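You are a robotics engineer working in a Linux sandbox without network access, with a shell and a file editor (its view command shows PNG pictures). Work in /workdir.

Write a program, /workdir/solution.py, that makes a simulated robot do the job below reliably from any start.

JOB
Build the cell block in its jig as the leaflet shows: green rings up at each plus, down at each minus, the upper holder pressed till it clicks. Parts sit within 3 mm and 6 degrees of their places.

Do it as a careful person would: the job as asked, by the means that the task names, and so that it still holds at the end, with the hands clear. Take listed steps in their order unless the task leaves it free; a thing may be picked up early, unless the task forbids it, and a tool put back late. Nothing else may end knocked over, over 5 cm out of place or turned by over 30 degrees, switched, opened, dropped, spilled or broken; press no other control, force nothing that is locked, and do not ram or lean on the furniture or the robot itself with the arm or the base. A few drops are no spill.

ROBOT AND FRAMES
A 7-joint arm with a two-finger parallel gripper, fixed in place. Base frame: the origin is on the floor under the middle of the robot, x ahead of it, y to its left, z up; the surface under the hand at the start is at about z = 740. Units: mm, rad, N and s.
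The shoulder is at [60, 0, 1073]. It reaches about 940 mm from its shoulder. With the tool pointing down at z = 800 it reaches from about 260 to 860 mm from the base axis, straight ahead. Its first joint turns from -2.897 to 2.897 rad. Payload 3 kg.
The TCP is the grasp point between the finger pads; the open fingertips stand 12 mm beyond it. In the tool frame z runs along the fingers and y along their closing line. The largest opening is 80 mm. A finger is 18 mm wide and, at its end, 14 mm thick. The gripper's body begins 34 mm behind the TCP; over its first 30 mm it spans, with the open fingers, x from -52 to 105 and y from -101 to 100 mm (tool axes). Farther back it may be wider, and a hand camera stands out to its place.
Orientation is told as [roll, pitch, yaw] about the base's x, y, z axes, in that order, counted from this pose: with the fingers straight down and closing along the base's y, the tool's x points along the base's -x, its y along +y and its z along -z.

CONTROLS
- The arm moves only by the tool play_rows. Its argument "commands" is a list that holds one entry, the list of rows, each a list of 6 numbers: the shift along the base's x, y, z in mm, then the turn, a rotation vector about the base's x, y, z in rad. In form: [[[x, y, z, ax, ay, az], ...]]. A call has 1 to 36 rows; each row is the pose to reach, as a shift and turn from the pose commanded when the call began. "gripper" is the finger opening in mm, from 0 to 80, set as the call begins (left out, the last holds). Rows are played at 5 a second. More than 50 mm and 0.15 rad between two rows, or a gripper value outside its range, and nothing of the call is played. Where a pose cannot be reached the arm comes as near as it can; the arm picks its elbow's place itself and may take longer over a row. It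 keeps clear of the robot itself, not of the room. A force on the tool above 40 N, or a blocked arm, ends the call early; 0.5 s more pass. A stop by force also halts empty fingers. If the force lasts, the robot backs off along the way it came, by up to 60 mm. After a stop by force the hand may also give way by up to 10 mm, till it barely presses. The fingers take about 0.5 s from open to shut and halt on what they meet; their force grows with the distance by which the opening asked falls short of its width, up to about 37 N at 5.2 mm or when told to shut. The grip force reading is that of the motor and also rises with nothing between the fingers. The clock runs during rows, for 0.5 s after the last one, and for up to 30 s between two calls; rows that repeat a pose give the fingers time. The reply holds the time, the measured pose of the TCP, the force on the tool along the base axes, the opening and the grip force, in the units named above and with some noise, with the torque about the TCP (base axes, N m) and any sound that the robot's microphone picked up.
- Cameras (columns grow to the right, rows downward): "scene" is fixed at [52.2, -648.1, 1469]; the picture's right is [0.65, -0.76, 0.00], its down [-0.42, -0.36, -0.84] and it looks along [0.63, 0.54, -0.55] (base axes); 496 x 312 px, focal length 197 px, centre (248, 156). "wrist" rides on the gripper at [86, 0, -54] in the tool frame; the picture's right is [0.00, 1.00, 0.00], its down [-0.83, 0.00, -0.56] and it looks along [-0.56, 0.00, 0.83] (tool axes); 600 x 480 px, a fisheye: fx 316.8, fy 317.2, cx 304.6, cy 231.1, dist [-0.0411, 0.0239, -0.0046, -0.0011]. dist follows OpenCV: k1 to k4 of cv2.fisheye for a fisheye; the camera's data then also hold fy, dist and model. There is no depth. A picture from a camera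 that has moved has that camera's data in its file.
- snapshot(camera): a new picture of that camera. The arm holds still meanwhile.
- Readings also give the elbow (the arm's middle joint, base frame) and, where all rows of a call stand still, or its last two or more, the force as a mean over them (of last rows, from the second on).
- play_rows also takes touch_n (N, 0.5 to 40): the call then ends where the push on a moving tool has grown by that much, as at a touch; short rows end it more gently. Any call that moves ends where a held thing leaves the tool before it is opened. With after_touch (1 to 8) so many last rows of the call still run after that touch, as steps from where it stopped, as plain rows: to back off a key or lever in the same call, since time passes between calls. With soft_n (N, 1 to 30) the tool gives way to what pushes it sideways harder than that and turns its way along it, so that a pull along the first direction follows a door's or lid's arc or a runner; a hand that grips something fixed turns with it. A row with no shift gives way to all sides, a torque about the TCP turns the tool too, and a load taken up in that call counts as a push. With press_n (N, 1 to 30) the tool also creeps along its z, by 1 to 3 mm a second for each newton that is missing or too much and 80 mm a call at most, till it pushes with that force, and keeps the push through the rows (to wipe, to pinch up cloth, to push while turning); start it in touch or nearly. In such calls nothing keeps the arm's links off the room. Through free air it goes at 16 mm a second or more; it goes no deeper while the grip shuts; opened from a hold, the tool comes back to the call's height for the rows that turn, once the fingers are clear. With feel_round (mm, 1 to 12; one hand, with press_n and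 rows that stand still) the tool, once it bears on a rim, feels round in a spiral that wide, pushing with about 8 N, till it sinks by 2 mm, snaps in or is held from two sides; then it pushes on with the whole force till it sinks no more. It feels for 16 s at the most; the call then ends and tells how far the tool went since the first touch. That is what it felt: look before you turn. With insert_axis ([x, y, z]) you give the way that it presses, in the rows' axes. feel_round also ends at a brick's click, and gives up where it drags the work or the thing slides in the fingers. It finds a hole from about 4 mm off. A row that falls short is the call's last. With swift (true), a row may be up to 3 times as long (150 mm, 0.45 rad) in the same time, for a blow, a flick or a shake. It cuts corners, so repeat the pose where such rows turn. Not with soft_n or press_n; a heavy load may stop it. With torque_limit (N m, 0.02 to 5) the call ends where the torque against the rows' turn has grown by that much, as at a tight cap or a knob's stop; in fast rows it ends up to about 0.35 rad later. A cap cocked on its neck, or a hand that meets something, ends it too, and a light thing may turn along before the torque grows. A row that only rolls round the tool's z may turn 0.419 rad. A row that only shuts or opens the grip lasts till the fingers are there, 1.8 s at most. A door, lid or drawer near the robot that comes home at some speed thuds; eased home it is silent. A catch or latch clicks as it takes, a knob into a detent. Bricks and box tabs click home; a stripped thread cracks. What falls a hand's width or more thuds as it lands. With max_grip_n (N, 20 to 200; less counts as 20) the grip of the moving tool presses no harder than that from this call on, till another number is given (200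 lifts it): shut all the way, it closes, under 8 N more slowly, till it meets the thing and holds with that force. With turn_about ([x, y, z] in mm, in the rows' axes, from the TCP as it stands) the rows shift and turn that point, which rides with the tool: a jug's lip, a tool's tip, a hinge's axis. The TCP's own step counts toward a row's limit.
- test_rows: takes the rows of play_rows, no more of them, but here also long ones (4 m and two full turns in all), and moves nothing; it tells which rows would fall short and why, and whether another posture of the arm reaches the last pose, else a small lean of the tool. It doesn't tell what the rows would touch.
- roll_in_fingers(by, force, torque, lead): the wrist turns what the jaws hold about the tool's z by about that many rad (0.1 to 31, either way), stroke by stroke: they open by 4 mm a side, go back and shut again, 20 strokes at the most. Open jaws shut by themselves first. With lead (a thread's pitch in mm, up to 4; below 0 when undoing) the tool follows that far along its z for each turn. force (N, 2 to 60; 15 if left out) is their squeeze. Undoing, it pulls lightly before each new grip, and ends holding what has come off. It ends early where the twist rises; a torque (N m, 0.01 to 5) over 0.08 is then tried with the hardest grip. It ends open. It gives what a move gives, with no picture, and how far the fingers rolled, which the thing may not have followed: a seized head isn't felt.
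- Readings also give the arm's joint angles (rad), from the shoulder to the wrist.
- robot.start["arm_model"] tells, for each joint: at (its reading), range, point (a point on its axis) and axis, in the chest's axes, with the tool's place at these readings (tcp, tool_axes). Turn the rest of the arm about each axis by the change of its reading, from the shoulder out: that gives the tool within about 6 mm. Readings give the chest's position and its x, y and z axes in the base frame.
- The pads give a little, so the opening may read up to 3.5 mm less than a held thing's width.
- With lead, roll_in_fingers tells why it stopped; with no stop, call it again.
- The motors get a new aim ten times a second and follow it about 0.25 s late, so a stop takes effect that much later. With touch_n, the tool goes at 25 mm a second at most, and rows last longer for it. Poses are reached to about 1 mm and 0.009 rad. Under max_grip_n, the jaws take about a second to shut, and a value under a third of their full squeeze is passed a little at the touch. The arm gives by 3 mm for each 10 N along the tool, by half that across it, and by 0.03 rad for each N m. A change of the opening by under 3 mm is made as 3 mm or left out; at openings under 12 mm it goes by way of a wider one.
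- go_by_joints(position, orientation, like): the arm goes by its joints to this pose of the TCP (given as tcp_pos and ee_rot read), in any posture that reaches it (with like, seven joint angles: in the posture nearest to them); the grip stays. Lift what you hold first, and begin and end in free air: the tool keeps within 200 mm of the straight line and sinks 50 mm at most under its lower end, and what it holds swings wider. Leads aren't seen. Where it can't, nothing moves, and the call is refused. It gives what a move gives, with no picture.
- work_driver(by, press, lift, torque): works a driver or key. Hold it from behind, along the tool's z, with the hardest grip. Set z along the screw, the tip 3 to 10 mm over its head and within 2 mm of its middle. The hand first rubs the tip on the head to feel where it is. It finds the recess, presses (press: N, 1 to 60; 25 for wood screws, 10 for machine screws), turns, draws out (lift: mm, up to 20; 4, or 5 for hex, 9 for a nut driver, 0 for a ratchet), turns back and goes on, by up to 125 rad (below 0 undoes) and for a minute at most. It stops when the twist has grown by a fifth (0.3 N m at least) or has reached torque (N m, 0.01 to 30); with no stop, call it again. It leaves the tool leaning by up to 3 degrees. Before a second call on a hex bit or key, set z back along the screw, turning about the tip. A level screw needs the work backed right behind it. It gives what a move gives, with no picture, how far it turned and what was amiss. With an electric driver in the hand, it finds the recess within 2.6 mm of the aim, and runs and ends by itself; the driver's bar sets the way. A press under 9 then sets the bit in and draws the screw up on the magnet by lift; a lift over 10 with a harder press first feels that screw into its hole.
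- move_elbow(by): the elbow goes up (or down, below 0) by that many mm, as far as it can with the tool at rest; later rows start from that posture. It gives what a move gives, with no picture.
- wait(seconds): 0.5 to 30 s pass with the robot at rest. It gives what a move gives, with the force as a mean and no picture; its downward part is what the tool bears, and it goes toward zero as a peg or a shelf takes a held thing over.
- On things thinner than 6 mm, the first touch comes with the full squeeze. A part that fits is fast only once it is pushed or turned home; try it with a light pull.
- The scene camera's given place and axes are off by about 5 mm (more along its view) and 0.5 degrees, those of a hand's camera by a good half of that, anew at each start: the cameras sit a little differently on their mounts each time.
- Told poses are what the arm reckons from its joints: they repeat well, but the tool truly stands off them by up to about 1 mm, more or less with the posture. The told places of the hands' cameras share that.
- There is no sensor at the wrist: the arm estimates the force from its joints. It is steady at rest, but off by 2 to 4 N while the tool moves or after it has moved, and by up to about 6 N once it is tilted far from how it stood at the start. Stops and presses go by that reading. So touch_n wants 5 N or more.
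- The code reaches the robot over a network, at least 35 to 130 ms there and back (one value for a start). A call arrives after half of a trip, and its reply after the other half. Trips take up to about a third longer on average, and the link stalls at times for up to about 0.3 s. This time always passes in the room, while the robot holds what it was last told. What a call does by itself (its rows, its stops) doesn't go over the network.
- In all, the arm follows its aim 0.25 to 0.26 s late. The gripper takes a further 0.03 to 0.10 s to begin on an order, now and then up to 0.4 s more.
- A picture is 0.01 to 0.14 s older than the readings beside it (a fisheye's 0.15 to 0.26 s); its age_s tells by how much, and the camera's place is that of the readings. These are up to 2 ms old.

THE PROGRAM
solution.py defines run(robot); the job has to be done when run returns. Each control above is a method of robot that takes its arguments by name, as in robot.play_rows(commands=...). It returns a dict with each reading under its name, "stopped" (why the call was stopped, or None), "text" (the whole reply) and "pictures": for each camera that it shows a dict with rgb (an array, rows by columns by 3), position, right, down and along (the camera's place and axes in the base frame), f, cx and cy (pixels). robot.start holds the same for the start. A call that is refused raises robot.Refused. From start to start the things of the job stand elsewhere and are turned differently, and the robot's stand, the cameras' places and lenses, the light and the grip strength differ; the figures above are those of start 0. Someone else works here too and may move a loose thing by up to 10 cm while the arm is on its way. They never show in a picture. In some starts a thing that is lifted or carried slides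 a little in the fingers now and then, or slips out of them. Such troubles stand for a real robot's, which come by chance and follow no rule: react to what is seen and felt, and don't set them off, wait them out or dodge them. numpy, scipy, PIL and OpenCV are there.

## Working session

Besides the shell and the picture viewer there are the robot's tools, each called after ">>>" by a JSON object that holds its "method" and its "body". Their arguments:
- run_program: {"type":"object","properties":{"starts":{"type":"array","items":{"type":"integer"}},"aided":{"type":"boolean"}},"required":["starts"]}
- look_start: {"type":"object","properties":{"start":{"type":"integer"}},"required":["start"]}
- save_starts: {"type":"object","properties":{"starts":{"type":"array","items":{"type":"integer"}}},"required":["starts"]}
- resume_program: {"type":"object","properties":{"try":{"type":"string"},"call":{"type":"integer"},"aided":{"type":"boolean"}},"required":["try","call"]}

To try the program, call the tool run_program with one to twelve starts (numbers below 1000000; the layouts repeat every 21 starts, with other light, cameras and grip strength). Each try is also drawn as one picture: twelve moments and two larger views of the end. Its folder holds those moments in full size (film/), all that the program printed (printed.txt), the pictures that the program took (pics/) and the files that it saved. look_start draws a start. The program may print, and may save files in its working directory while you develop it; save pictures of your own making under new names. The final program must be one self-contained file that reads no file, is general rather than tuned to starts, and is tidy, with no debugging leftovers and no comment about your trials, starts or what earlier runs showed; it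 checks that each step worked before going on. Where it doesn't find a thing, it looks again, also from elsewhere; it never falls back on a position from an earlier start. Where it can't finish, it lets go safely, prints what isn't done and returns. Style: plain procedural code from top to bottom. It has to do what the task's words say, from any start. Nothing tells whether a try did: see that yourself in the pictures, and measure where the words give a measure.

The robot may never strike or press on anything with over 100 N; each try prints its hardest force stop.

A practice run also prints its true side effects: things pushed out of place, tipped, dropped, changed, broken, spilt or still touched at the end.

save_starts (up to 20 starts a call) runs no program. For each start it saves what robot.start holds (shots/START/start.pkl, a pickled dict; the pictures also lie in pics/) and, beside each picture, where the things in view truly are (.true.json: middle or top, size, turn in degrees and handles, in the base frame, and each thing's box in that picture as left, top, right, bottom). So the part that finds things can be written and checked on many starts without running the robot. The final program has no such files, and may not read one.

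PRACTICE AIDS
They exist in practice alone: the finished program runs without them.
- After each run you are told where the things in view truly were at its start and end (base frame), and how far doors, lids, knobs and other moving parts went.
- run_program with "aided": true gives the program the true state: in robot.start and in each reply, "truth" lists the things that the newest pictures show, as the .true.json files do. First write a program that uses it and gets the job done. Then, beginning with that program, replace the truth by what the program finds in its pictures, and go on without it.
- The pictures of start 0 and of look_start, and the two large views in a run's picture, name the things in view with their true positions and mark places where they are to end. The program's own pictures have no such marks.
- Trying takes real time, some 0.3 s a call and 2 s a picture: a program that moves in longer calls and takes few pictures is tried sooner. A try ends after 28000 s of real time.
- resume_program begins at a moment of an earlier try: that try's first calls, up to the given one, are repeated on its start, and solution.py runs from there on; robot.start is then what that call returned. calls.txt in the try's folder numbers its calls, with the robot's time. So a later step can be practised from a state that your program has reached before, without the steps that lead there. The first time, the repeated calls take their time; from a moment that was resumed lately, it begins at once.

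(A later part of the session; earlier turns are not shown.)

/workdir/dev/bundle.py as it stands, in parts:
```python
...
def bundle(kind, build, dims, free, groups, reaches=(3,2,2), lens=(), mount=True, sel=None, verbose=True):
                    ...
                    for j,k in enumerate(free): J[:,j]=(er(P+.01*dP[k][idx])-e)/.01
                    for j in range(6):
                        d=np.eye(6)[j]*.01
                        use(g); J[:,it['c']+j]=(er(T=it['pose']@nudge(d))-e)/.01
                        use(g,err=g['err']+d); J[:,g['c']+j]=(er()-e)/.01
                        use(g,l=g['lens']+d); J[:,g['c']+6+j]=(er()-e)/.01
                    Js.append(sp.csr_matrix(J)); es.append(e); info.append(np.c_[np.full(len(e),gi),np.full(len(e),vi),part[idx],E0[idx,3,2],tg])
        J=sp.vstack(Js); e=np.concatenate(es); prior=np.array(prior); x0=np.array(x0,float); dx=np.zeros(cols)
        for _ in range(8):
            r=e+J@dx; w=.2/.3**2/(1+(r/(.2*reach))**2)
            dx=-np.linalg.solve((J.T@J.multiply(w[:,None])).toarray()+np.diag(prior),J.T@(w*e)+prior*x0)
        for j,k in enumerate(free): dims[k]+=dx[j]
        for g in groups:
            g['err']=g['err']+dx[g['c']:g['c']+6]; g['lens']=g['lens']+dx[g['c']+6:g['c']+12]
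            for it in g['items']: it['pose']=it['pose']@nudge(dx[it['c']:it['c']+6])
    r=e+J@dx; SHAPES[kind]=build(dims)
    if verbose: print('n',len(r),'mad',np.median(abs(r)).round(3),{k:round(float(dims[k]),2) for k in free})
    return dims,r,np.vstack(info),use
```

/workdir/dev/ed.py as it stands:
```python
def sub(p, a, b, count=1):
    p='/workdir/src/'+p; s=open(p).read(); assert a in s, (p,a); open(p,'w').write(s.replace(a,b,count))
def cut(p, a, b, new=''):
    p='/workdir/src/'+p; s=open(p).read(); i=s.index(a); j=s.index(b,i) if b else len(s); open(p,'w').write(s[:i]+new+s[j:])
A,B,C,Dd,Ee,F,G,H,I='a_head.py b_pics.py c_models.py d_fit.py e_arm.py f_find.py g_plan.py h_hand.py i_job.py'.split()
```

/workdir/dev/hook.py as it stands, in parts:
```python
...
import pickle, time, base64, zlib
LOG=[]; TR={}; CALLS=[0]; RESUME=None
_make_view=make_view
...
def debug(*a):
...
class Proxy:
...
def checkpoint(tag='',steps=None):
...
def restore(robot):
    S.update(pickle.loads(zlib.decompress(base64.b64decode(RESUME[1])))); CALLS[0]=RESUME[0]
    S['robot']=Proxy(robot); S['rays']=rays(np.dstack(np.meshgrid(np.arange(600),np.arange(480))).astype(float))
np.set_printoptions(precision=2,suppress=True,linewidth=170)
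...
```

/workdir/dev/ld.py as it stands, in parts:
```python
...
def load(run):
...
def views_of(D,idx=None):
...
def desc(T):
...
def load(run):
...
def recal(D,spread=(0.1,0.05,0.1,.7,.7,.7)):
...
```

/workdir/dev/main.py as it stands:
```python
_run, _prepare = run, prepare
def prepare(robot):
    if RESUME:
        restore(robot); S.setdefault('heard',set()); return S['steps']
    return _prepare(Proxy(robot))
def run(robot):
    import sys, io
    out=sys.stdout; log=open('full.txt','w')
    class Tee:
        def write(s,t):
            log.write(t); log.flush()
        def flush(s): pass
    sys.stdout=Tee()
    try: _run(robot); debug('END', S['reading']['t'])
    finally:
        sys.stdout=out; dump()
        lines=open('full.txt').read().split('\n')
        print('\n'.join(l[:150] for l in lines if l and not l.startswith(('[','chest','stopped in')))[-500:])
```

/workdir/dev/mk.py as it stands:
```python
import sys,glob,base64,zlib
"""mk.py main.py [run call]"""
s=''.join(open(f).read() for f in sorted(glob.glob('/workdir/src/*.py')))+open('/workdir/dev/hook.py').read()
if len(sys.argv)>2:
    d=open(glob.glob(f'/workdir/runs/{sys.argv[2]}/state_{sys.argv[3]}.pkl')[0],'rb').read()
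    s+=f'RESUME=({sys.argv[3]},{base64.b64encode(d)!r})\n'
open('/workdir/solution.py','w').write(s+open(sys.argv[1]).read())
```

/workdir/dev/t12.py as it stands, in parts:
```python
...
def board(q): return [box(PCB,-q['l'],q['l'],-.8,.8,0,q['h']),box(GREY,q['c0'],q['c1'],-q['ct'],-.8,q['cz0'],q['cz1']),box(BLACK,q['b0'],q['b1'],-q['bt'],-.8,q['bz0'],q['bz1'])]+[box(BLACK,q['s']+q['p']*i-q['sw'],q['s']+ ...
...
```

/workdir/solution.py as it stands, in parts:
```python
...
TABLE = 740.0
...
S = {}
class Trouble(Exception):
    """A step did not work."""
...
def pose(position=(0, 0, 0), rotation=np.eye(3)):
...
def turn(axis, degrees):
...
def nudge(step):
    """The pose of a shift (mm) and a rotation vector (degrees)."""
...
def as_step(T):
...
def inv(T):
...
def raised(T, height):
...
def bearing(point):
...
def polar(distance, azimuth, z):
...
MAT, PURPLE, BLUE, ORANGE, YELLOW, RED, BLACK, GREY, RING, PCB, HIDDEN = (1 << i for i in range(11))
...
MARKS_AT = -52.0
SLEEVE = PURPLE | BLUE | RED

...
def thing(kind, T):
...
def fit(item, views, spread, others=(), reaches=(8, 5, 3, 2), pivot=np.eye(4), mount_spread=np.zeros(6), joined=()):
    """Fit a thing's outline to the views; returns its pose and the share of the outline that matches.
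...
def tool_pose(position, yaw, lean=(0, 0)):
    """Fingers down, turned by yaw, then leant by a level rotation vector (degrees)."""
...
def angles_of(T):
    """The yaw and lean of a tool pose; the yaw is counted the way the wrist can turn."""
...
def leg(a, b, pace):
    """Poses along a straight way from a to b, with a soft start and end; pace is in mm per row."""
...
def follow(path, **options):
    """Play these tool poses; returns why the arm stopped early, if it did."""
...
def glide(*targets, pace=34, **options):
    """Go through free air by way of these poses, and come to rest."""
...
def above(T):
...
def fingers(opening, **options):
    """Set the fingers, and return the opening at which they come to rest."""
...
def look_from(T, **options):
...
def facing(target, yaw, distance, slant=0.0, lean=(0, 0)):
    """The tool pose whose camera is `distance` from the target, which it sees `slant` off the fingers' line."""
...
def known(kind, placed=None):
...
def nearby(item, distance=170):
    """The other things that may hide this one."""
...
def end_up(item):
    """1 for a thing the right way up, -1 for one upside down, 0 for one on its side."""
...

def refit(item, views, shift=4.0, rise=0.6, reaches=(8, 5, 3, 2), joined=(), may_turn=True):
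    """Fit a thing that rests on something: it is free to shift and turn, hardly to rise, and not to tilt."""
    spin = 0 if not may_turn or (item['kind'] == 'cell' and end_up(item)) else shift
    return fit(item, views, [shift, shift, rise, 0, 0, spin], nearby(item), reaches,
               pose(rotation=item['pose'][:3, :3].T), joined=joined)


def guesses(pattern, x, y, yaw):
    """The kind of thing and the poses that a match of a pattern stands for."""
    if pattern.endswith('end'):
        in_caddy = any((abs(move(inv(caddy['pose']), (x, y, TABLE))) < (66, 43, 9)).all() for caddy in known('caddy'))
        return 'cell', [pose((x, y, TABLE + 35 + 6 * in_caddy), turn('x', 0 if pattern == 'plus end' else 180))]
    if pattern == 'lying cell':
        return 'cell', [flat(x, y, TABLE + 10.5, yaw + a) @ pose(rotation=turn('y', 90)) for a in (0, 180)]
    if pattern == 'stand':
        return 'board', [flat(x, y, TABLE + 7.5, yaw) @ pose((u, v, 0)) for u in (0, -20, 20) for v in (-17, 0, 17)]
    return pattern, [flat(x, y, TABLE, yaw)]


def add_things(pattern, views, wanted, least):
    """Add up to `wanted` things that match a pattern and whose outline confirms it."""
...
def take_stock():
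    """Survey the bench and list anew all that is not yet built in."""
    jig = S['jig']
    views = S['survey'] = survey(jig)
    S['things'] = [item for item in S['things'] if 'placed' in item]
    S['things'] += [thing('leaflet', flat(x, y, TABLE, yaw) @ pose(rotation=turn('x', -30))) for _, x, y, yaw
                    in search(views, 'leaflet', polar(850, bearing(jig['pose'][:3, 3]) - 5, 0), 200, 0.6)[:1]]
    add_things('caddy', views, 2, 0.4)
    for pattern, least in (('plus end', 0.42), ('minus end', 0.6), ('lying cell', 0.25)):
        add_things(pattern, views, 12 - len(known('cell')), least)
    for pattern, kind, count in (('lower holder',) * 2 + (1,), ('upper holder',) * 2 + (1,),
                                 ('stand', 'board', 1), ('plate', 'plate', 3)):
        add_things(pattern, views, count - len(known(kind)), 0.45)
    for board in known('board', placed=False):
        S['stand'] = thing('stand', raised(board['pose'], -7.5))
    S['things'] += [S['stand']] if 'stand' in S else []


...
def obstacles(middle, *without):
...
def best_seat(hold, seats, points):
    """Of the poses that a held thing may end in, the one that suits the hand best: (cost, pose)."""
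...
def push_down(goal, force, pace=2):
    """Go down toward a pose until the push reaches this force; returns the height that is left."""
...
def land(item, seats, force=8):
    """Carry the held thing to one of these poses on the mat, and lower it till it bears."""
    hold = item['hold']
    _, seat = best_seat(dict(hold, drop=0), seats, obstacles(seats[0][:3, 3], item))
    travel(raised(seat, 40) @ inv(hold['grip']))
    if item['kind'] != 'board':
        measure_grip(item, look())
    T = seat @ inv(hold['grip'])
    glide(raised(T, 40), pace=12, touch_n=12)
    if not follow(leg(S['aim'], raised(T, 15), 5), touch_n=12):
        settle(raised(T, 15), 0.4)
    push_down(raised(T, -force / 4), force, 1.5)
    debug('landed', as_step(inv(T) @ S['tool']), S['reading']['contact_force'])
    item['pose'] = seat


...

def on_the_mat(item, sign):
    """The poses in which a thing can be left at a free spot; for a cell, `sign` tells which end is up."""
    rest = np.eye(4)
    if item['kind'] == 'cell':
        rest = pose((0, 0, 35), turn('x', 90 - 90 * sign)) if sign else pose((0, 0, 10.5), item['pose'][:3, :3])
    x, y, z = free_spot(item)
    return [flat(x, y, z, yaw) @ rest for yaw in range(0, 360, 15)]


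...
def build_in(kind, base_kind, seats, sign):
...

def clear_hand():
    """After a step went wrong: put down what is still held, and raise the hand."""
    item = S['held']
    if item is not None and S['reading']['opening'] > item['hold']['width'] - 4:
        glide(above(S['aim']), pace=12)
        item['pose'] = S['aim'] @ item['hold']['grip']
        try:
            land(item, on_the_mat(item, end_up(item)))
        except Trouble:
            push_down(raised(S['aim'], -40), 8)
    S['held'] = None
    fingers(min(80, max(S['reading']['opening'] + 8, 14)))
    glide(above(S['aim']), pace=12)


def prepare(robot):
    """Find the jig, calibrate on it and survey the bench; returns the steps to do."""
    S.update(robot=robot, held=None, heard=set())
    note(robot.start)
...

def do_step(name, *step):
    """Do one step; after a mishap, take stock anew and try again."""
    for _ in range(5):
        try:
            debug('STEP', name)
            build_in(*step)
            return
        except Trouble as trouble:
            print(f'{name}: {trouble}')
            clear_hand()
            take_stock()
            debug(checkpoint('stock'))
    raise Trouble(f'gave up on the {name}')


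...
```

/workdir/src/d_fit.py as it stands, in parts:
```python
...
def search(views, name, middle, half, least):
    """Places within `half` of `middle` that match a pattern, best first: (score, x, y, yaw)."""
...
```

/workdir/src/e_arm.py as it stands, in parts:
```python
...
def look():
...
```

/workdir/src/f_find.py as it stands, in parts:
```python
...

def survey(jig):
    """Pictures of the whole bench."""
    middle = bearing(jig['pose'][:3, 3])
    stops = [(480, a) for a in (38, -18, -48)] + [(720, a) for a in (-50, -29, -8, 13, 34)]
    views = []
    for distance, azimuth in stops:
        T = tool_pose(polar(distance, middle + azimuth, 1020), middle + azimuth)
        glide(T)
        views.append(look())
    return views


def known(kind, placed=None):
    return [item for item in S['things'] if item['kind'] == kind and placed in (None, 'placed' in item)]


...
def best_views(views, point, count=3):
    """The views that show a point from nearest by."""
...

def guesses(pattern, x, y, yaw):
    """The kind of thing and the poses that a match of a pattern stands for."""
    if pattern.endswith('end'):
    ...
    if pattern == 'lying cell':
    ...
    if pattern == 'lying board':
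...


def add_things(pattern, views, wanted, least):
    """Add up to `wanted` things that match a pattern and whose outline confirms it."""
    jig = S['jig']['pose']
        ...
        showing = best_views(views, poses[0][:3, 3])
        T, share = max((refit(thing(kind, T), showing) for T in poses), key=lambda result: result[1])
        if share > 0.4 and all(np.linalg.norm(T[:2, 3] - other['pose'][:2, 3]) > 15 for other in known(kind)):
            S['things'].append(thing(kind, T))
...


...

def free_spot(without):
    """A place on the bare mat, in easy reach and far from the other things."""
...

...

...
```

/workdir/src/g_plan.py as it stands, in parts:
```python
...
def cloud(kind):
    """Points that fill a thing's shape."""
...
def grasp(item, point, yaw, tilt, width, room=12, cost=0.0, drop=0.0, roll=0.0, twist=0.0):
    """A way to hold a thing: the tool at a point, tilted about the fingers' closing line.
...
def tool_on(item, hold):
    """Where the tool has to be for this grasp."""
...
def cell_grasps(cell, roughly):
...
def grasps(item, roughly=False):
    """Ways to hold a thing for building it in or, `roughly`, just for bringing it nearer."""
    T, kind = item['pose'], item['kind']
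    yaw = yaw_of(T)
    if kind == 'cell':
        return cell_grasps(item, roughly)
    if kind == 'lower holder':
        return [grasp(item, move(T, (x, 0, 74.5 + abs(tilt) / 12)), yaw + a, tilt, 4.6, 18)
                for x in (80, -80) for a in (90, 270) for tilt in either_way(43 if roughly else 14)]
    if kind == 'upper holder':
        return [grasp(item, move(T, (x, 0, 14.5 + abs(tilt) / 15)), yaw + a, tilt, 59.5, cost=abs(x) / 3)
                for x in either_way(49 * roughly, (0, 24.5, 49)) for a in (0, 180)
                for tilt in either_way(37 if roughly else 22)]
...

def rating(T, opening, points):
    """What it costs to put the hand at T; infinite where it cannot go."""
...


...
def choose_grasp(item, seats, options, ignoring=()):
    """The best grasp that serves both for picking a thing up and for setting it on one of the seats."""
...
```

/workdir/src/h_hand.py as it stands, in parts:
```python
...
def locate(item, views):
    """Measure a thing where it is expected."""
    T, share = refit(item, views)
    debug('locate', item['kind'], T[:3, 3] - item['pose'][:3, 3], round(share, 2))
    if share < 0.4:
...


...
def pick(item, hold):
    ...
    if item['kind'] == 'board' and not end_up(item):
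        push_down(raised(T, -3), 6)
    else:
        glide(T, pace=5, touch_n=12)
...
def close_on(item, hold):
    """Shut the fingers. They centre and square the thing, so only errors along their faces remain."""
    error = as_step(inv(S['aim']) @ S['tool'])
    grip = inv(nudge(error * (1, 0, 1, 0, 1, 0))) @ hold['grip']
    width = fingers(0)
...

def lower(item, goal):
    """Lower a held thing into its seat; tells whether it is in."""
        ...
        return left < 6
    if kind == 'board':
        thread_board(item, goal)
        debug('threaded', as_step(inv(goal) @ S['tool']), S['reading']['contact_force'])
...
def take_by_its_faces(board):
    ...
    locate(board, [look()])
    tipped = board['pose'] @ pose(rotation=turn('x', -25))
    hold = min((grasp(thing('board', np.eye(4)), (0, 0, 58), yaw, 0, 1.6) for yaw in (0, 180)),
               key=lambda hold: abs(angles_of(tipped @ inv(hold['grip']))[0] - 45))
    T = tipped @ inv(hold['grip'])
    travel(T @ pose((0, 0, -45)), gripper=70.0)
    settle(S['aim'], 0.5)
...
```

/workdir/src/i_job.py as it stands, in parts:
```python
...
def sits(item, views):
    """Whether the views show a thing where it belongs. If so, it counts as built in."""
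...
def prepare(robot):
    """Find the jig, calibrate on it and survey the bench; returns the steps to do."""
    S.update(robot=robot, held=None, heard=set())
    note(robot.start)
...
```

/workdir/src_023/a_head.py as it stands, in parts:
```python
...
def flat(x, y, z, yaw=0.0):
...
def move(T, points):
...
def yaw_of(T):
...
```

```bash
cd /workdir && python - <<'E'
exec(open('/workdir/dev/ed.py').read())
sub(H,"""    _, seat = best_seat(dict(hold, drop=0), seats, obstacles(seats[0][:3, 3], item))
""","""    cost, seat = best_seat(dict(hold, drop=0), seats, obstacles(seats[0][:3, 3], item))
    if cost == np.inf:
        raise Trouble(f"there is no way to put the {item['kind']} down")
""")
cut(H,"def on_the_mat(item, sign):","    x, y, z = free_spot",'''def on_the_mat(item, sign):
    """The poses in which a thing can be left at a free spot; `sign` tells which end is up, or is 0 to lay it down."""
    standing, lying = (35, 10.5) if item['kind'] == 'cell' else (0, 3)
    rest = pose((0, 0, standing), turn('x', 90 - 90 * sign)) if sign else pose((0, 0, lying), item['pose'][:3, :3])
''')
cut(I,"def clear_hand():","def prepare",'''def clear_hand():
    """After a step went wrong: put down what is still held, and raise the hand."""
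    item = S['held']
    if item is not None and S['reading']['opening'] > item['hold']['width'] - 4:
        try:
            glide(above(S['aim']), pace=12)
            item['pose'] = S['aim'] @ item['hold']['grip']
            land(item, on_the_mat(item, end_up(item)))
        except Trouble:
            if S['held'] is not None:
                push_down(raised(S['aim'], TABLE - S['aim'][2, 3]), 8, 5)
    S['held'] = None
    fingers(min(80, max(S['reading']['opening'] + 8, 14)))
    follow(leg(S['aim'], above(S['aim']), 12))
    follow(leg(S['aim'], tool_pose(polar(560, bearing(S['aim'][:3, 3]), 980), angles_of(S['aim'])[0]), 25))


''')
cut(I,"def do_step(name, *step):","def run(robot)",'''def look_in_seat(kind, base_kind, seats, sign):
    """Look for a missing part in its seat, and tell whether it sits there. If it rests higher, it counts as loose."""
    item = thing(kind, known(base_kind, placed=True)[0]['pose'] @ seats[0])
    middle = item['pose'][:3, 3]
    views = [look_from(facing(middle, bearing(middle) + yaw, 220, 20), gripper=80.0) for yaw in (60, -30)]
    if kind != 'upper holder' and sits(item, views):
        S['things'].append(item)
        return True
    T, share = max((refit(thing(kind, raised(item['pose'], height)), views, rise=3.0, may_tilt=True)
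                    for height in (3, 8, 13)), key=lambda result: result[1])
    debug('in seat', as_step(inv(item['pose']) @ T), share)
    if share > 0.5:
        S['things'].append(thing(kind, T))
    return False


def do_step(name, kind, *where):
    """Do one step; after a mishap, take stock anew and try again."""
    for _ in range(6):
        try:
            debug('STEP', name)
            return build_in(kind, *where)
        except Trouble as trouble:
            print(f'{name}: {trouble}')
        clear_hand()
        take_stock()
        if len(known(kind)) < PARTS[kind] and look_in_seat(kind, *where):
            return
        debug(checkpoint('stock'))
    raise Trouble(f'gave up on the {name}')


''')
sub(F,"""        add_things(pattern, views, 12 - len(known('cell')), least)
    for pattern, kind, count in (('lower holder',) * 2 + (1,), ('upper holder',) * 2 + (1,),
                                 ('stand', 'board', 1), ('plate', 'plate', 3)):
        add_things(pattern, views, count - len(known(kind)), 0.45)
""","""        add_things(pattern, views, PARTS['cell'] - len(known('cell')), least)
    for kind in ('lower holder', 'upper holder', 'plate', 'board'):
        add_things('stand' if kind == 'board' else kind, views, PARTS[kind] - len(known(kind)), 0.45)
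""")
sub(C,"SLEEVE = PURPLE","PARTS = {'lower holder': 1, 'cell': 12, 'board': 1, 'upper holder': 1, 'plate': 3}\nSLEEVE = PURPLE")
cut(F,"def refit(","def guesses",'''def refit(item, views, shift=4.0, rise=0.6, reaches=(8, 5, 3, 2), joined=(), may_turn=True, may_tilt=False):
    """Fit a thing that rests on something: it is free to shift and turn, but as a rule hardly to rise, nor to tilt."""
    spin = 0 if not may_turn or (item['kind'] == 'cell' and end_up(item)) else shift
    return fit(item, views, [shift, shift, rise, 6 * may_tilt, 6 * may_tilt, spin], nearby(item), reaches,
               pose(rotation=item['pose'][:3, :3].T), joined=joined)


''')
s=open('/workdir/dev/hook.py').read()
s=s.replace("    S['robot']=Proxy(robot);","    if OLD: S['mount error']=as_step(S['mount']@nudge(S['mount error'])@inv(S['mount']))\n    S['robot']=Proxy(robot);").replace("RESUME=None","RESUME=None; OLD=False")
open('/workdir/dev/hook.py','w').write(s)
s=open('/workdir/dev/mk.py').read()
s=s.replace("open('/workdir/solution.py'","    s+=f'OLD={int(sys.argv[2][:3])<=23}\\n'\nopen('/workdir/solution.py'")
open('/workdir/dev/mk.py','w').write(s)
E
python dev/mk.py dev/main.py 023_start5 398 && python -c "import ast;ast.parse(open('solution.py').read())"; sed -n 397,400p runs/023_start5/calls.txt
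```

```text
397 782.9 s play_rows
398 783.0 s snapshot
399 794.1 s play_rows
400 795.3 s play_rows
```

>>> {"method": "resume_program", "body": {"try": "023_start5", "call": 398}}

```text
start 5: the program ran to its end; ended at 1428 s after 347 calls; force stops 0; side effects: none; picture: runs/025_start5/film.png
truly, at the start (base frame, mm): black lower holder middle [812.0, 233.0, 776.0], turned -17.0 degrees; green sensing board middle [620.0, 609.0, 781.0], turned 28.0 degrees; banded cell middle [808.0, -169.0, 781.0], turned 16.0 degrees; banded cell middle [652.0, -77.0, 775.0], turned 104.0 degrees; banded cell middle [805.0, -215.0, 781.0], turned 110.0 degrees; banded cell middle [759.0, -211.0, 781.0], turned 63.0 degrees; banded cell middle [758.0, -37.0, 775.0], turned 156.0 degrees; banded cell middle [624.0, 322.0, 775.0], turned 0.0 degrees; banded cell middle [766.0, -120.0, 781.0], turned -125.0 degrees; banded cell middle [759.0, 384.0, 781.0], turned 159.0 degrees; banded cell middle [784.0, 423.0, 781.0], turned 65.0 degrees; banded cell middle [545.0, 501.0, 775.0], turned 72.0 degrees; banded cell middle [746.0, 448.0, 781.0], turned 18.0 degrees; banded cell middle [809.0, 462.0, 781.0], turned -29.0 degrees; tabbed nickel plate middle [665.0, -404.0, 750.0], turned -13.0 degrees; tabbed nickel plate middle [501.0, -195.0, 750.0], turned 101.0 degrees
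truly, at the end (base frame, mm): black lower holder middle [644.0, 151.0, 786.0], turned -90.0 degrees; banded cell middle [627.0, 114.0, 787.0], turned 104.0 degrees; banded cell middle [662.0, 89.0, 787.0], turned -173.0 degrees; banded cell middle [627.0, 187.0, 787.0], turned 107.0 degrees; banded cell middle [627.0, 163.0, 787.0], turned -26.0 degrees; banded cell middle [627.0, 138.0, 787.0], turned 163.0 degrees; banded cell middle [627.0, 212.0, 787.0], turned 28.0 degrees; banded cell middle [627.0, 89.0, 787.0], turned 45.0 degrees; tabbed nickel plate middle [644.0, 151.0, 835.0], turned 91.0 degrees; tabbed nickel plate middle [645.0, 102.0, 835.0], turned -90.0 degrees; tabbed nickel plate middle [644.0, 199.0, 835.0], turned 90.0 degrees; blue upper holder middle [644.0, 151.0, 821.0], turned -90.0 degrees; yellow cell caddy middle [784.0, -165.0, 752.0], turned -94.0 degrees; yellow cell caddy middle [764.0, 437.0, 752.0], turned -123.0 degrees; leaflet middle [1025.0, 206.0, 873.0], turned -93.0 degrees
board: no board was found
board: the board slipped out of the fingers
board: the board slipped out of the fingers
board: the board slipped out of the fingers
The cell block is built.
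```

```bash
cd /workdir; cut -c1-170 runs/025_start5/full.txt | head -90
```

```text
[398 p-1] CHECKPOINT 
[398 p-1] STEP board
board: no board was found
[417 p7] CHECKPOINT stock
[417 p7] STEP board
[417 p7] PART board [504.72 498.63 742.36] [39.01  0.    0.  ] [-0.   10.14 33.  ]
[419 p8] locate board [0.07 0.31 0.67] 0.84
[421 p9] locate board [ 0.4   0.19 -0.2 ] 0.82
[421 p9] locate board [-0.32 -0.24  0.21] 0.81
[424 p9] pick board [-0.16  0.23 -2.22  0.   -0.11  0.29] width 64.7 42.4
[429 p9] landed [ 0.35  0.19  1.97 -0.11  0.11  0.07] [0.7, 1.2, 0.2]
[433 p10] locate board [-1.09  1.22 -0.22] 0.84
[440 p10] pick board [ 0.04 -0.09  0.3  -0.03 -0.03  0.14] width 0.8 43.0
[442 p10] >> stopped in row 23: the held thing left the tool; the command {'heard': 'thud'} [450.4, 378.5, 920.0]
board: the board slipped out of the fingers
[461 p18] CHECKPOINT stock
[461 p18] STEP board
[461 p18] PART board [439.43 392.25 743.1 ] [59.23 12.03 -7.16] [-0.   11.74 33.  ]
[463 p19] locate board [0.03 0.23 0.39] 0.82
[465 p20] locate board [ 0.06 -0.3  -0.26] 0.84
[465 p20] locate board [-0.03  0.04  0.08] 0.85
[468 p20] pick board [ 0.  0.  0.  0.  0. -0.] width 64.7 42.7
[470 p20] >> stopped in row 11: the held thing left the tool; the command {'heard': 'thud'} [491.2, 355.2, 919.6]
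board: the board slipped out of the fingers
[489 p28] CHECKPOINT stock
[489 p28] STEP board
[489 p28] PART board [445.34 375.08 742.8 ] [63.68 12.55 -6.21] [ 0.   12.03 33.  ]
[491 p29] locate board [0.01 0.11 0.37] 0.79
[493 p30] locate board [-0.19 -0.23 -0.12] 0.82
[493 p30] locate board [0.07 0.08 0.03] 0.78
[500 p30] pick board [-0.  0.  0. -0.  0. -0.] width 64.7 42.9
[501 p30] >> stopped in row 6: the held thing left the tool; the commande {} [474.0, 360.1, 779.0]
board: the board slipped out of the fingers
[520 p38] CHECKPOINT stock
[520 p38] STEP board
[520 p38] PART board [444.24 375.55 742.84] [64.22 12.61 -6.09] [-0. 12. 33.]
[522 p39] locate board [-0.48  0.    0.6 ] 0.79
[524 p40] locate board [-0.14 -0.12 -0.56] 0.84
[524 p40] locate board [0.1  0.15 0.05] 0.79
[530 p40] pick board [-0.59 -0.33 -2.21 -0.    0.19 -0.  ] width 64.7 43.3
[536 p40] landed [ 0.3  -0.12  1.57 -0.21  0.23  0.07] [1.1, 0.8, 0.9]
[540 p41] locate board [-0.97  0.87 -0.25] 0.85
[551 p41] pick board [-0.02 -0.16 -0.17 -0.2  -0.26  0.44] width 0.8 42.6
[558 p41] landed [-0.62  0.76 -6.13  0.11  0.54 -0.17] [1.2, 1.3, 1.9]
[564 p41] pick board [-0.16  0.13  0.5  -0.   -0.11 -0.29] width 0.6 42.6
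[567 p42] board [-0.    0.77 -0.   -0.32 -0.    0.35] 0.69 overhang 0.3499999999999943
[567 p42] base [-0.18 -1.18  0.55  0.    0.   -0.45] 0.82
[573 p42] settled [ 0.9   0.23  0.27 -0.15  0.11  0.01] [1.0, 1.3, -0.5]
[574 p42] threaded [  1.11   0.06 -48.13   0.25  -0.     0.07] [-0.5, 0.7, -0.1]
[575 p42] down [ 0.8   0.23 -0.03  0.13 -0.    0.07] [0.7, 0.4, 3.6]
[576 p43] overhang 0.09999999999999432
[580 p44] placed [ 0.51 -0.7   1.96] [ 0.    0.   -0.01] 0.68
[580 p44] CHECKPOINT 
[580 p44] STEP upper holder
[582 p45] base [-0.45  0.01  0.66  0.    0.   -0.05] 0.75
[582 p45] PART upper holder [807.56  70.58 738.75] [-18.43   0.     0.  ] [ 0.  -0.  14.5]
[584 p46] locate upper holder [-0.22  0.29  2.28] 0.94
[586 p47] locate upper holder [ 0.8  -0.02 -1.03] 0.85
[586 p47] locate upper holder [-0.05 -0.04  0.08] 0.87
[590 p47] pick upper holder [ 0.08 -0.03  0.18  0.11 -0.   -0.11] width 59.6 43.2
[593 p48] grip [-0.28  1.43  0.19 -0.39  0.2   0.04] [0.95, 0.89, 0.83, 0.83, 0.83, 0.83, 0.03, 0.83, 0.83, 0.83, 0.01]
[593 p48] base [ 0.01 -0.36  0.28  0.    0.    0.  ] 0.81
[598 p48] settled [-0.23 -0.06 -0.19  0.13 -0.08  0.11] [-0.3, 0.9, 0.3]
[599 p48] down [ 1.35 -0.31 -6.89 -0.21 -0.37 -0.  ] [-3.0, -1.3, 4.7]
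[601 p49] grip [ 0.06  0.04  0.13  0.07 -0.53 -0.04] [0.96, 0.9, 0.84, 0.84, 0.84, 0.84, 0.84, 0.84, 0.84, 0.84, 0.05]
[601 p49] base [-0.17 -0.55  0.47  0.    0.    0.  ] 0.8
[607 p49] settled [ 0.41  0.18 -0.07  0.09 -0.21 -0.16] [1.7, 1.0, 0.9]
[608 p49] down [ 1.45 -0.96 -6.66 -0.03 -0.73 -0.04] [0.0, -3.4, 6.0]
[610 p50] grip [ 0.11  0.06  0.05  0.11 -0.62 -0.04] [0.93, 0.87, 0.81, 0.81, 0.81, 0.81, 0.49, 0.81, 0.81, 0.81, -0.02]
[610 p50] base [ 0.06 -0.42  0.19  0.    0.    0.  ] 0.74
[616 p50] settled [ 0.29 -0.14 -0.2  -0.03 -0.03  0.02] [-0.2, 1.6, 1.2]
[617 p50] down [ 0.4  -0.66 -6.8   0.2  -0.26 -0.09] [-1.1, 0.7, 5.1]
[619 p51] grip [ 0.01 -0.06 -0.09 -0.11 -0.21  0.03] [0.93, 0.87, 0.81, 0.81, 0.81, 0.81, 0.81, 0.81, 0.81, 0.81, -0.12]
[619 p51] base [-0.32 -0.6   0.46  0.    0.    0.  ] 0.71
[625 p51] settled [ 0.18  0.23  0.18 -0.08 -0.07 -0.06] [-0.2, 0.5, 1.0]
[626 p51] down [ 0.56 -0.72 -8.71  0.25  0.22  0.45] [0.0, 0.1, 2.8]
[628 p52] grip [-0.   -0.07 -0.04 -0.13  0.02  0.04] [0.95, 0.87, 0.81, 0.81, 0.81, 0.81, -0.03, 0.81, 0.83, 0.81, -0.01]
[628 p52] base [-0.12 -0.35  0.37  0.    0.    0.  ] 0.76
[634 p52] settled [-0.13  0.72  0.24 -0.04 -0.56 -0.02] [0.7, 1.6, 0.0]
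[635 p52] down [ 1.52 -0.64 -7.02 -0.04 -0.73 -0.02] [0.4, -1.1, 4.1]
[637 p53] grip [ 0.1   0.07  0.1   0.12 -0.66 -0.05] [0.95, 0.92, 0.86, 0.86, 0.86, 0.86, 0.06, 0.86, 0.86, 0.86, -0.04]
[637 p53] base [-0.21 -0.56  0.24  0.    0.    0.  ] 0.68
[642 p53] settled [ 0.07 -0.23  0.02  0.08 -0.01 -0.08] [1.3, 1.2, -0.2]
[643 p53] down [ 1.78 -0.77 -6.83  0.31 -0.19  0.04] [1.7, -0.5, 3.5]
[645 p54] grip [ 0.07  0.03  0.04 -0.05 -0.48 -0.06] [0.98, 0.9, 0.84, 0.84, 0.84, 0.84, 0.84, 0.84, 0.84, 0.84, -0.12]
[645 p54] base [-0.05 -0.5   0.49  0.    0.    0.  ] 0.71
[651 p54] settled [-0.42  0.66 -0.02 -0.21  0.31  0.25] [0.0, 0.5, 0.9]
[652 p54] down [ 0.87 -0.37 -4.87 -0.09 -0.49  0.14] [-0.4, 0.6, 2.8]
[656 p55] resting [0.78 0.05 5.5 ] 0.83
[660 p55] press 3 [1.13 0.16 6.68] [-0.8, 1.5, 9.3]
```

View /workdir/runs/025_start5/film.png

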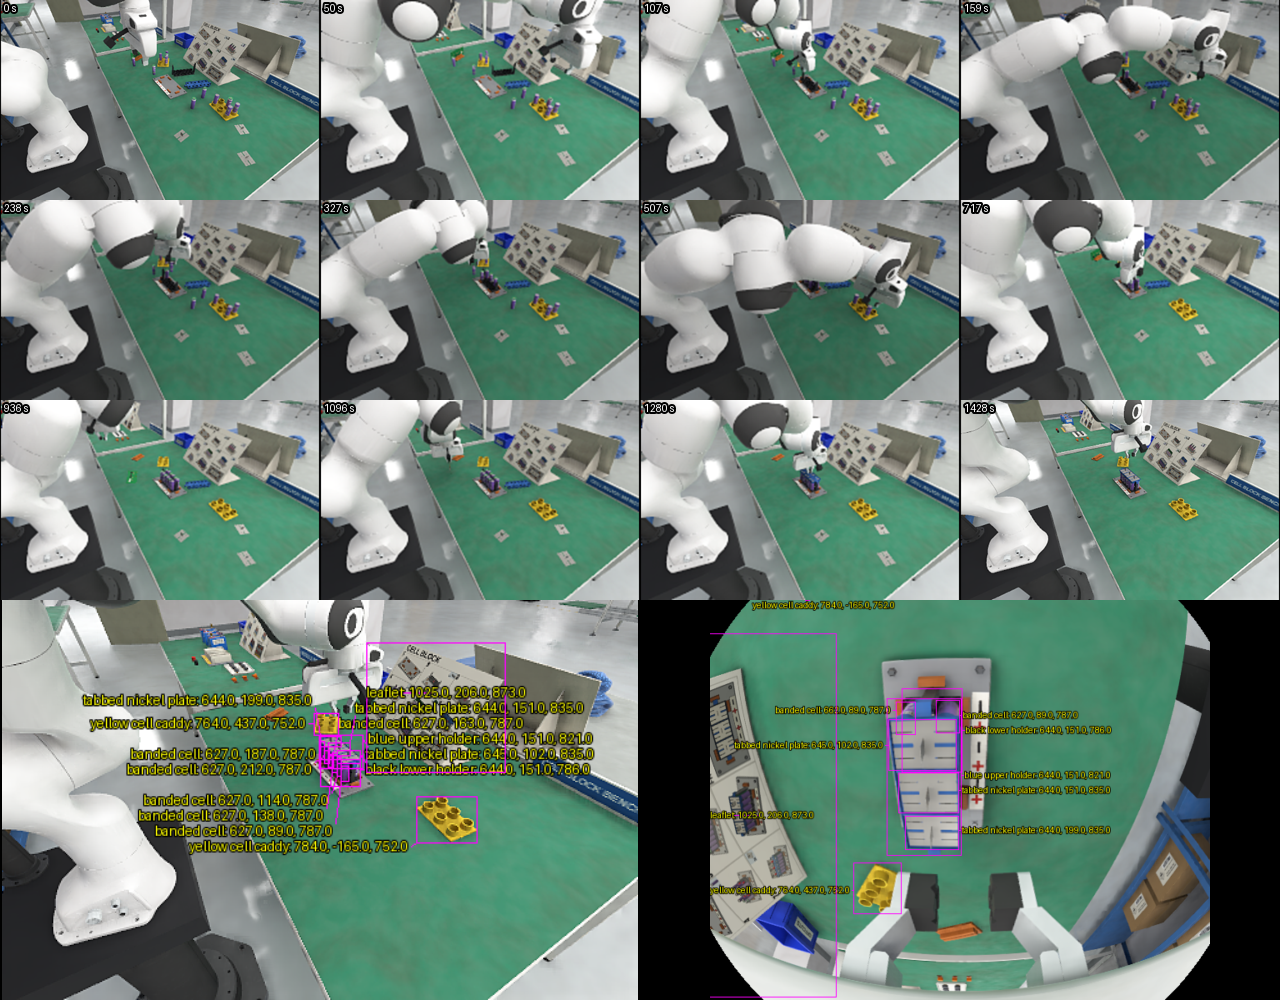

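```bash
cd /workdir && python - <<'E'
exec(open('/workdir/dev/ed.py').read())
# upper holder gives way
cut(H,"    if kind == 'upper holder':\n        left = push_down","    if kind == 'board':\n        thread_board","""    if kind == 'upper holder':
        return ease_on(goal)
""")
sub(H,"def lower(item, goal):",'''def ease_on(goal):
    """Push the upper holder onto the cells, going along wherever its lead-ins steer it; tells whether it is on."""
    for _ in range(4):
        left = push_down(raised(goal, -2), 14) - 2
        debug('down', as_step(inv(goal) @ S['tool']), S['reading']['contact_force'])
        if not 5.5 < left < 8.2:
            break
        goal = pose((S['tool'] - goal)[:3, 3] * (1.2, 1.2, 0)) @ goal
        glide(raised(goal, left + 1.5))
    return left < 7


def lower(item, goal):''')
sub(H,"    error = as_step(inv(S['aim']) @ S['tool'])\n","    error = as_step(inv(tool_on(item, hold)) @ S['tool'])\n")
sub(H,"        push_down(raised(T, -3), 6)\n","        push_down(raised(T, -4), 6)\n        S['aim'] = S['tool']\n")
sub(H,"""    tipped = board['pose'] @ pose(rotation=turn('x', -25))
""","""    board['pose'] = board['pose'] @ pose(rotation=turn('x', -25))
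""")
sub(H,"""               key=lambda hold: abs(angles_of(tipped @ inv(hold['grip']))[0] - 45))
    T = tipped @ inv(hold['grip'])
""","""               key=lambda hold: abs(angles_of(tool_on(board, hold))[0] - 45))
    T = tool_on(board, hold)
""")
# tilted things
sub(F,"def guesses(",'''def refit_loose(item, views):
    """Fit a loose thing. If it fits poorly as it is, it may have come to lie on something else."""
    T, share = refit(item, views)
    if share < 0.65 and not (item['kind'] in ('cell', 'board', 'stand') and end_up(item)):
        propped, better = max((refit(thing(item['kind'], raised(item['pose'], height)), views, 5.0, 5.0,
                                     (12, 8, 5, 3, 2), may_tilt=True) for height in (0, 10, 22)),
                              key=lambda result: result[1])
        if better > max(0.5, share + 0.15) and move(propped, cloud(item['kind']))[:, 2].min() > TABLE - 3:
            debug('propped', item['kind'], desc(propped), share, better)
            return propped, better
    return T, share


def guesses(''')
sub(F,"max((refit(thing(kind, T), showing) for T in poses)","max((refit_loose(thing(kind, T), showing) for T in poses)")
sub(H,"    T, share = refit(item, views)\n    debug('locate'","    T, share = refit_loose(item, views)\n    debug('locate'")
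sub(G,"""    T, kind = item['pose'], item['kind']
    yaw = yaw_of(T)
    if kind == 'cell':
        return cell_grasps(item, roughly)
""","""    kind, standing = item['kind'], end_up(item)
    if kind == 'cell':
        return cell_grasps(item, roughly)
    # The grips are worked out on an upright copy at the origin; they hold for the thing however it lies.
    T = pose(rotation=turn('x', 0 if standing else 90))
    item, yaw = thing(kind, T), 0
""")
E
sed -n 72,112p src/g_plan.py
```

```text
    across = [grasp(cell, middle + x * axis + (0, 0, 6 + abs(tilt) / 30 + high), along + a, tilt, 21,
                    cost=abs(x) / 10 + 3 * high, twist=twist)
              for x in (0, 30, -30) for a in (0, 180) for tilt in either_way(43) for high in (0, 3.5)
              for twist in either_way(30, (0, 15, 30))]
    return across + [grasp(cell, middle + (0, 0, 6 + abs(tilt) / 30), along + a, tilt, 70, cost=15)
                     for a in (90, 270) for tilt in either_way(43)]


def grasps(item, roughly=False):
    """Ways to hold a thing for building it in or, `roughly`, just for bringing it nearer."""
    kind, standing = item['kind'], end_up(item)
    if kind == 'cell':
        return cell_grasps(item, roughly)
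    # The grips are worked out on an upright copy at the origin; they hold for the thing however it lies.
    T = pose(rotation=turn('x', 0 if standing else 90))
    item, yaw = thing(kind, T), 0
    if kind == 'lower holder':
        return [grasp(item, move(T, (x, 0, 74.5 + abs(tilt) / 12)), yaw + a, tilt, 4.6, 18)
                for x in (80, -80) for a in (90, 270) for tilt in either_way(43 if roughly else 14)]
    if kind == 'upper holder':
        return [grasp(item, move(T, (x, 0, 14.5 + abs(tilt) / 15)), yaw + a, tilt, 59.5, cost=abs(x) / 3)
                for x in either_way(49 * roughly, (0, 24.5, 49)) for a in (0, 180)
                for tilt in either_way(37 if roughly else 22)]
    if kind == 'plate':
        return [grasp(item, move(T, (0, 0, 15 + abs(tilt) / 12)), yaw + a, tilt, 14 if a % 180 else 0.6,
                      cost=a % 180 / 6, room=16, twist=twist)
                for a in range(0, 360, 90 if roughly else 180) for tilt in either_way(43 if roughly else 30)
                for twist in either_way(30 * (roughly and a % 180 == 0), (0, 15, 30))]
    if not end_up(item):
        return [grasp(item, np.r_[move(T, (x, 0, 33))[:2], TABLE + 12.5 + min(3, abs(tilt) / 6)], yaw + a, tilt,
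                      65.8, 14, abs(x) / 4 + abs(tilt) / 2, twist=twist)
                for x in either_way(60, (0, 20, 40, 60)) for a in (0, 180) for tilt in either_way(37)
                for twist in either_way(12, (0, 12))]
    if not roughly:
        return [grasp(item, move(T, (0, 0, 67)), yaw + a, 0, 1.6, 18, drop=16) for a in (0, 180)]
    return [grasp(item, move(T, (x, 0, 66 + abs(tilt) / 12)), yaw + a, tilt, 1.6, 18, abs(x) / 6 + 2 * abs(twist),
                  twist=twist)
            for x in either_way(70, (0, 25, 50, 70)) for a in (0, 180) for tilt in either_way(50)
            for twist in either_way(25, (0, 7, 14, 20, 25))]
```

```bash
cd /workdir && python - <<'E'
exec(open('/workdir/dev/ed.py').read())
cut(G,"    # The grips are worked out","def rating(","""    # The grips are worked out on a level copy at the origin; they hold for the thing however it lies.
    copy = thing(kind, pose(rotation=turn('x', 0 if standing else 90)))
    if kind == 'lower holder':
        return [grasp(copy, (x, 0, 74.5 + abs(tilt) / 12), yaw, tilt, 4.6, 18)
                for x in (80, -80) for yaw in (90, 270) for tilt in either_way(43 if roughly else 14)]
    if kind == 'upper holder':
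        return [grasp(copy, (x, 0, 14.5 + abs(tilt) / 15), yaw, tilt, 59.5, cost=abs(x) / 3)
                for x in either_way(49 * roughly, (0, 24.5, 49)) for yaw in (0, 180)
                for tilt in either_way(37 if roughly else 22)]
    if kind == 'plate':
        return [grasp(copy, (0, 0, 15 + abs(tilt) / 12), yaw, tilt, 14 if yaw % 180 else 0.6, 16, yaw % 180 / 6,
                      twist=twist)
                for yaw in range(0, 360, 90 if roughly else 180) for tilt in either_way(43 if roughly else 30)
                for twist in either_way(30 * (roughly and yaw % 180 == 0), (0, 15, 30))]
    if not standing:
        return [grasp(copy, (x, -33, high + min(3, abs(tilt) / 6)), yaw, tilt, 65.8, 14,
                      abs(x) / 4 + abs(tilt) + 2 * high, twist=twist)
                for x in either_way(60, (0, 20, 40, 60)) for yaw in (0, 180) for tilt in either_way(37)
                for twist in either_way(12, (0, 12)) for high in (11, 13)]
    if not roughly:
        return [grasp(copy, (0, 0, 67), yaw, 0, 1.6, 18, drop=16) for yaw in (0, 180)]
    return [grasp(copy, (x, 0, 66 + abs(tilt) / 12), yaw, tilt, 1.6, 18, abs(x) / 6 + 2 * abs(twist), twist=twist)
            for x in either_way(70, (0, 25, 50, 70)) for yaw in (0, 180) for tilt in either_way(50)
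            for twist in either_way(25, (0, 7, 14, 20, 25))]


""")
sub(H,"""    rest = pose((0, 0, standing), turn('x', 90 - 90 * sign)) if sign else pose((0, 0, lying), item['pose'][:3, :3])
""","""    roll = 0 if sign else np.degrees(np.arctan2(*item['pose'][2, :2]))
    rest = pose((0, 0, standing if sign else lying), turn('XZ', [90 - 90 * sign, roll]))
""")
sub(I,"    for _ in range(6):\n        try:\n            debug('STEP'","    for _ in range(8):\n        try:\n            debug('STEP'")
E
cat > dev/drop.py <<'E'
exec(open('/workdir/dev/main.py').read()) if False else None
# dev only: lets go of things on purpose, to practise the recovery
_follow, _lift = follow, lift
DROP={'armed':False,'n':0,'kinds':set(),'rng':None}
def lift():
    it=S['held']
    if it is not None:
        if DROP['rng'] is None: DROP['rng']=np.random.default_rng(int(abs(S['mount error'][0])*1e6)+SEED)
        p=P_CELL if it['kind']=='cell' else 0.0 if it['kind'] in DROP['kinds'] else P_PLATE if it['kind']=='plate' else P_OTHER
        DROP['armed']=DROP['rng'].random()<p
    _lift()
def follow(path, **o):
    if DROP['armed'] and S['held'] is not None and len(path)>11:
        DROP['armed']=False; it=S['held']; DROP['kinds'].add(it['kind'])
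        k=int(DROP['rng'].integers(3,9)) if DROP['rng'].random()<0.8 else 1
        _follow(path[:k],**o); debug('FORCED DROP',it['kind'],S['tool'][:3,3])
        S['held']=None; _follow(path[k:k+4],gripper=float(min(80,max(it['hold']['width']+8,14))))
        raise Trouble(f"the {it['kind']} was dropped on purpose")
    return _follow(path, **o)
E
sed -i 1d dev/drop.py; (echo "P_CELL,P_PLATE,P_OTHER,SEED=0.2,0.4,0.6,0"; cat dev/drop.py dev/main.py) > dev/m_drop.py
cat > dev/t43.py <<'E'
exec(open('/workdir/dev/ld.py').read())
import zlib
for r,c in (('023_start5',26),('023_start11',26),('023_start8',26)):
    D=load(r); st=pickle.loads(zlib.decompress(open(glob.glob(f'runs/{r}/state_{c}.pkl')[0],'rb').read())); S['things']=st['things']; S['jig']=st['jig']; S['survey']=st['survey']; S['stand']=st['stand']
    J=S['jig']['pose']
    for kind,seats in (('lower holder',[J@flat(0,0,1.8,a) for a in (0,180)]),('upper holder',[J@flat(0,0,64.4,a) for a in (0,180)]),('plate',[J@flat(0,0,76,a) for a in (0,180)]),('board',[J@flat(0,0,3.8,a) for a in (0,180)])):
        for it in known(kind):
            h=choose_grasp(it,seats,grasps(it)) or choose_grasp(it,on_the_mat(it,1),grasps(it,True)); print(r,kind,it['pose'][:3,3],None if h is None else (tool_on(it,h)[:3,3],angles_of(tool_on(it,h))))
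c=thing('cell',flat(500,300,750,30)@pose(rotation=turn('YZ',[80,40]))); T=on_the_mat(c,0)[0]; print(c['pose'][2],T[2]); print(on_the_mat(c,1)[0][2],on_the_mat(c,-1)[0][2])
E
python dev/t43.py | cut -c1-170; python dev/mk.py dev/m_drop.py
```

```text
Traceback (most recent call last):
  File "/workdir/dev/t43.py", line 4, in <module>
    D=load(r); st=pickle.loads(zlib.decompress(open(glob.glob(f'runs/{r}/state_{c}.pkl')[0],'rb').read())); S['things']=st['things']; S['jig']=st['jig']; S['survey']=st['survey']; S['stand']=st['stand']
                                                                                                                                                                                               ~~^^^^^^^^^
KeyError: 'stand'
```

```bash
cd /workdir && cat > dev/t44.py <<'E'
exec(open('/workdir/dev/ld.py').read())
import zlib,collections
from multiprocessing import Pool
def one(r):
    D=load(r[5:]); recal(D); V=views_of(D,range(6,14)); S['jig']=[t for t in D['things'] if t['kind']=='jig'][0]; S['things']=[S['jig']]; S.pop('stand',None)
    global survey
    survey=lambda jig:V; t=time.time(); take_stock()
    c=collections.Counter(t['kind'] for t in S['things']); miss={k:c[k] for k,n in (PARTS|{'caddy':2,'leaflet':1}).items() if c[k]!=n}
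    _,x,y,yaw=search(V,'stand',polar(600,5,0),640,0.3)[0]; k,P=guesses('stand',x,y,yaw); W=best_views(V,P[0][:3,3]); S['things']=[t for t in S['things'] if t['kind'] not in('board','stand')]
    return r,miss,round(time.time()-t,1),round(_,2),round(max(refit(thing(k,T),W)[1] for T in P),2)
if __name__=='__main__':
    for o in Pool(2).map(one,sorted(glob.glob('runs/02[03]_start*'))): print(o)
E
python dev/t44.py
```

```text
('runs/020_start0', {}, 23.8, np.float64(0.9), np.float64(0.66))
('runs/020_start1', {}, 21.6, np.float64(0.84), np.float64(0.68))
('runs/020_start13', {}, 23.7, np.float64(0.88), np.float64(0.77))
('runs/020_start16', {}, 23.1, np.float64(0.82), np.float64(0.53))
('runs/020_start2', {}, 22.4, np.float64(0.88), np.float64(0.68))
('runs/020_start6', {}, 22.7, np.float64(0.88), np.float64(0.74))
('runs/023_start10', {}, 21.7, np.float64(0.84), np.float64(0.65))
('runs/023_start11', {}, 21.9, np.float64(0.75), np.float64(0.56))
('runs/023_start12', {}, 21.1, np.float64(0.89), np.float64(0.67))
('runs/023_start13', {}, 23.5, np.float64(0.88), np.float64(0.75))
('runs/023_start14', {}, 22.3, np.float64(0.79), np.float64(0.57))
('runs/023_start18', {}, 22.1, np.float64(0.81), np.float64(0.5))
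('runs/023_start3', {}, 22.0, np.float64(0.84), np.float64(0.67))
('runs/023_start4', {}, 21.3, np.float64(0.92), np.float64(0.73))
('runs/023_start5', {}, 21.5, np.float64(0.76), np.float64(0.46))
('runs/023_start7', {}, 21.2, np.float64(0.84), np.float64(0.56))
('runs/023_start8', {}, 22.2, np.float64(0.9), np.float64(0.76))
('runs/023_start9', {}, 20.9, np.float64(0.58), np.float64(0.55))
```

```bash
cd /workdir && python - <<'E'
exec(open('/workdir/dev/ed.py').read())
cut(F,"def survey(jig):","def known(",'''def survey(jig):
    """Pictures of the whole bench, from other places each time."""
    S['surveys'] += 1
    inner, aside = ((470, 0), (410, 8), (440, -8))[S['surveys'] % 3]
    stops = [(inner, a) for a in (40, 11, -18, -47)] + [(720, a) for a in (-50, -29, -8, 13, 34)]
    views = []
    for distance, azimuth in stops:
        azimuth += bearing(jig['pose'][:3, 3]) + aside
        glide(tool_pose(polar(distance, azimuth, 1020), azimuth))
        views.append(look())
    return views


''')
sub(I,"S.update(robot=robot, held=None, heard=set())","S.update(robot=robot, held=None, heard=set(), surveys=-1)")
sub(F,'''def add_things(pattern, views, wanted, least):
    """Add up to `wanted` things that match a pattern and whose outline confirms it."""''','''def add_things(pattern, views, wanted, least, least_share=0.4):
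    """Add up to `wanted` things that match a pattern and whose outline confirms it."""''')
sub(F,"        if share > 0.4 and all(","        if share > least_share and all(")
cut(F,"    for kind in ('lower holder', 'upper holder', 'plate', 'board'):","def free_spot","""    for kind in ('lower holder', 'upper holder', 'plate'):
        add_things(kind, views, PARTS[kind] - len(known(kind)), 0.4)
    # In its stand the board shows little of itself; unless it lies somewhere, a faint match will do.
    for pattern, least_share in (('stand', 0.45), ('lying board', 0.4), ('stand', 0.2)):
        add_things(pattern, views, 1 - len(known('board')), 0.3, least_share)
    for board in filter(end_up, known('board', placed=False)):
        S['stand'] = thing('stand', raised(board['pose'], -7.5))
    S['things'] += [S['stand']] if 'stand' in S else []


""")
E
sed -i "s/; S\['stand'\]=st\['stand'\]//" dev/t43.py; python dev/t43.py | cut -c1-170; python dev/mk.py dev/m_drop.py
```

```text
023_start5 lower holder [811.78 233.57 739.18] (array([735.47, 257.58, 813.68]), array([72.54,  0.  ,  0.  ]))
023_start5 upper holder [807.85  70.1  739.22] (array([807.85,  70.1 , 753.72]), array([-18.43,   0.  ,   0.  ]))
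023_start5 plate [ 664.52 -404.39  740.05] (array([ 664.52, -404.39,  755.05]), array([-12.91,   0.  ,   0.  ]))
023_start5 plate [ 766.87 -299.89  740.47] (array([ 766.87, -299.89,  755.47]), array([69.85,  0.  ,  0.  ]))
023_start5 plate [ 501.39 -194.96  739.65] (array([ 501.39, -194.96,  754.65]), array([-79.43,   0.  ,   0.  ]))
023_start11 lower holder [717.31 317.93 739.99] (array([637.79, 326.69, 814.49]), array([83.72,  0.  ,  0.  ]))
023_start11 upper holder [691.5   -7.82 738.34] None
023_start11 plate [ 715.86 -338.89  739.67] (array([ 715.86, -338.89,  754.67]), array([-4.03,  0.  ,  0.  ]))
023_start11 plate [ 498.8  -268.99  740.15] (array([ 498.8 , -268.99,  755.15]), array([69.03,  0.  ,  0.  ]))
023_start11 plate [ 530.02 -113.24  740.6 ] (array([ 530.02, -113.24,  755.6 ]), array([74.65,  0.  ,  0.  ]))
023_start11 board [748.01 576.7  747.98] (array([678.01, 575.97, 815.81]), array([  0.6 ,   0.23, -22.  ]))
023_start8 lower holder [766.06 191.58 740.53] (array([793.71, 116.51, 815.03]), array([20.22,  0.  ,  0.  ]))
023_start8 upper holder [756.14  -2.67 739.87] (array([756.14,  -2.67, 754.37]), array([-30.55,   0.  ,   0.  ]))
023_start8 plate [ 698.09 -397.34  739.88] (array([ 698.09, -397.34,  754.88]), array([-5.02,  0.  ,  0.  ]))
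023_start8 plate [ 592.13 -155.35  741.29] (array([ 592.13, -155.35,  756.29]), array([10.81,  0.  ,  0.  ]))
023_start8 plate [ 858.32 -176.93  741.29] (array([ 858.32, -176.93,  757.46]), array([127.43, -11.12,  -8.51]))
023_start8 board [653.75 564.41 747.59] (array([653.75, 564.41, 815.42]), array([159.48,  -7.71, -20.6 ]))
[ -0.75   0.63   0.17 750.  ] [ -0.77   0.64   0.   750.5 ]
[  0.   0.   1. 775.] [  0.   0.  -1. 775.]
```

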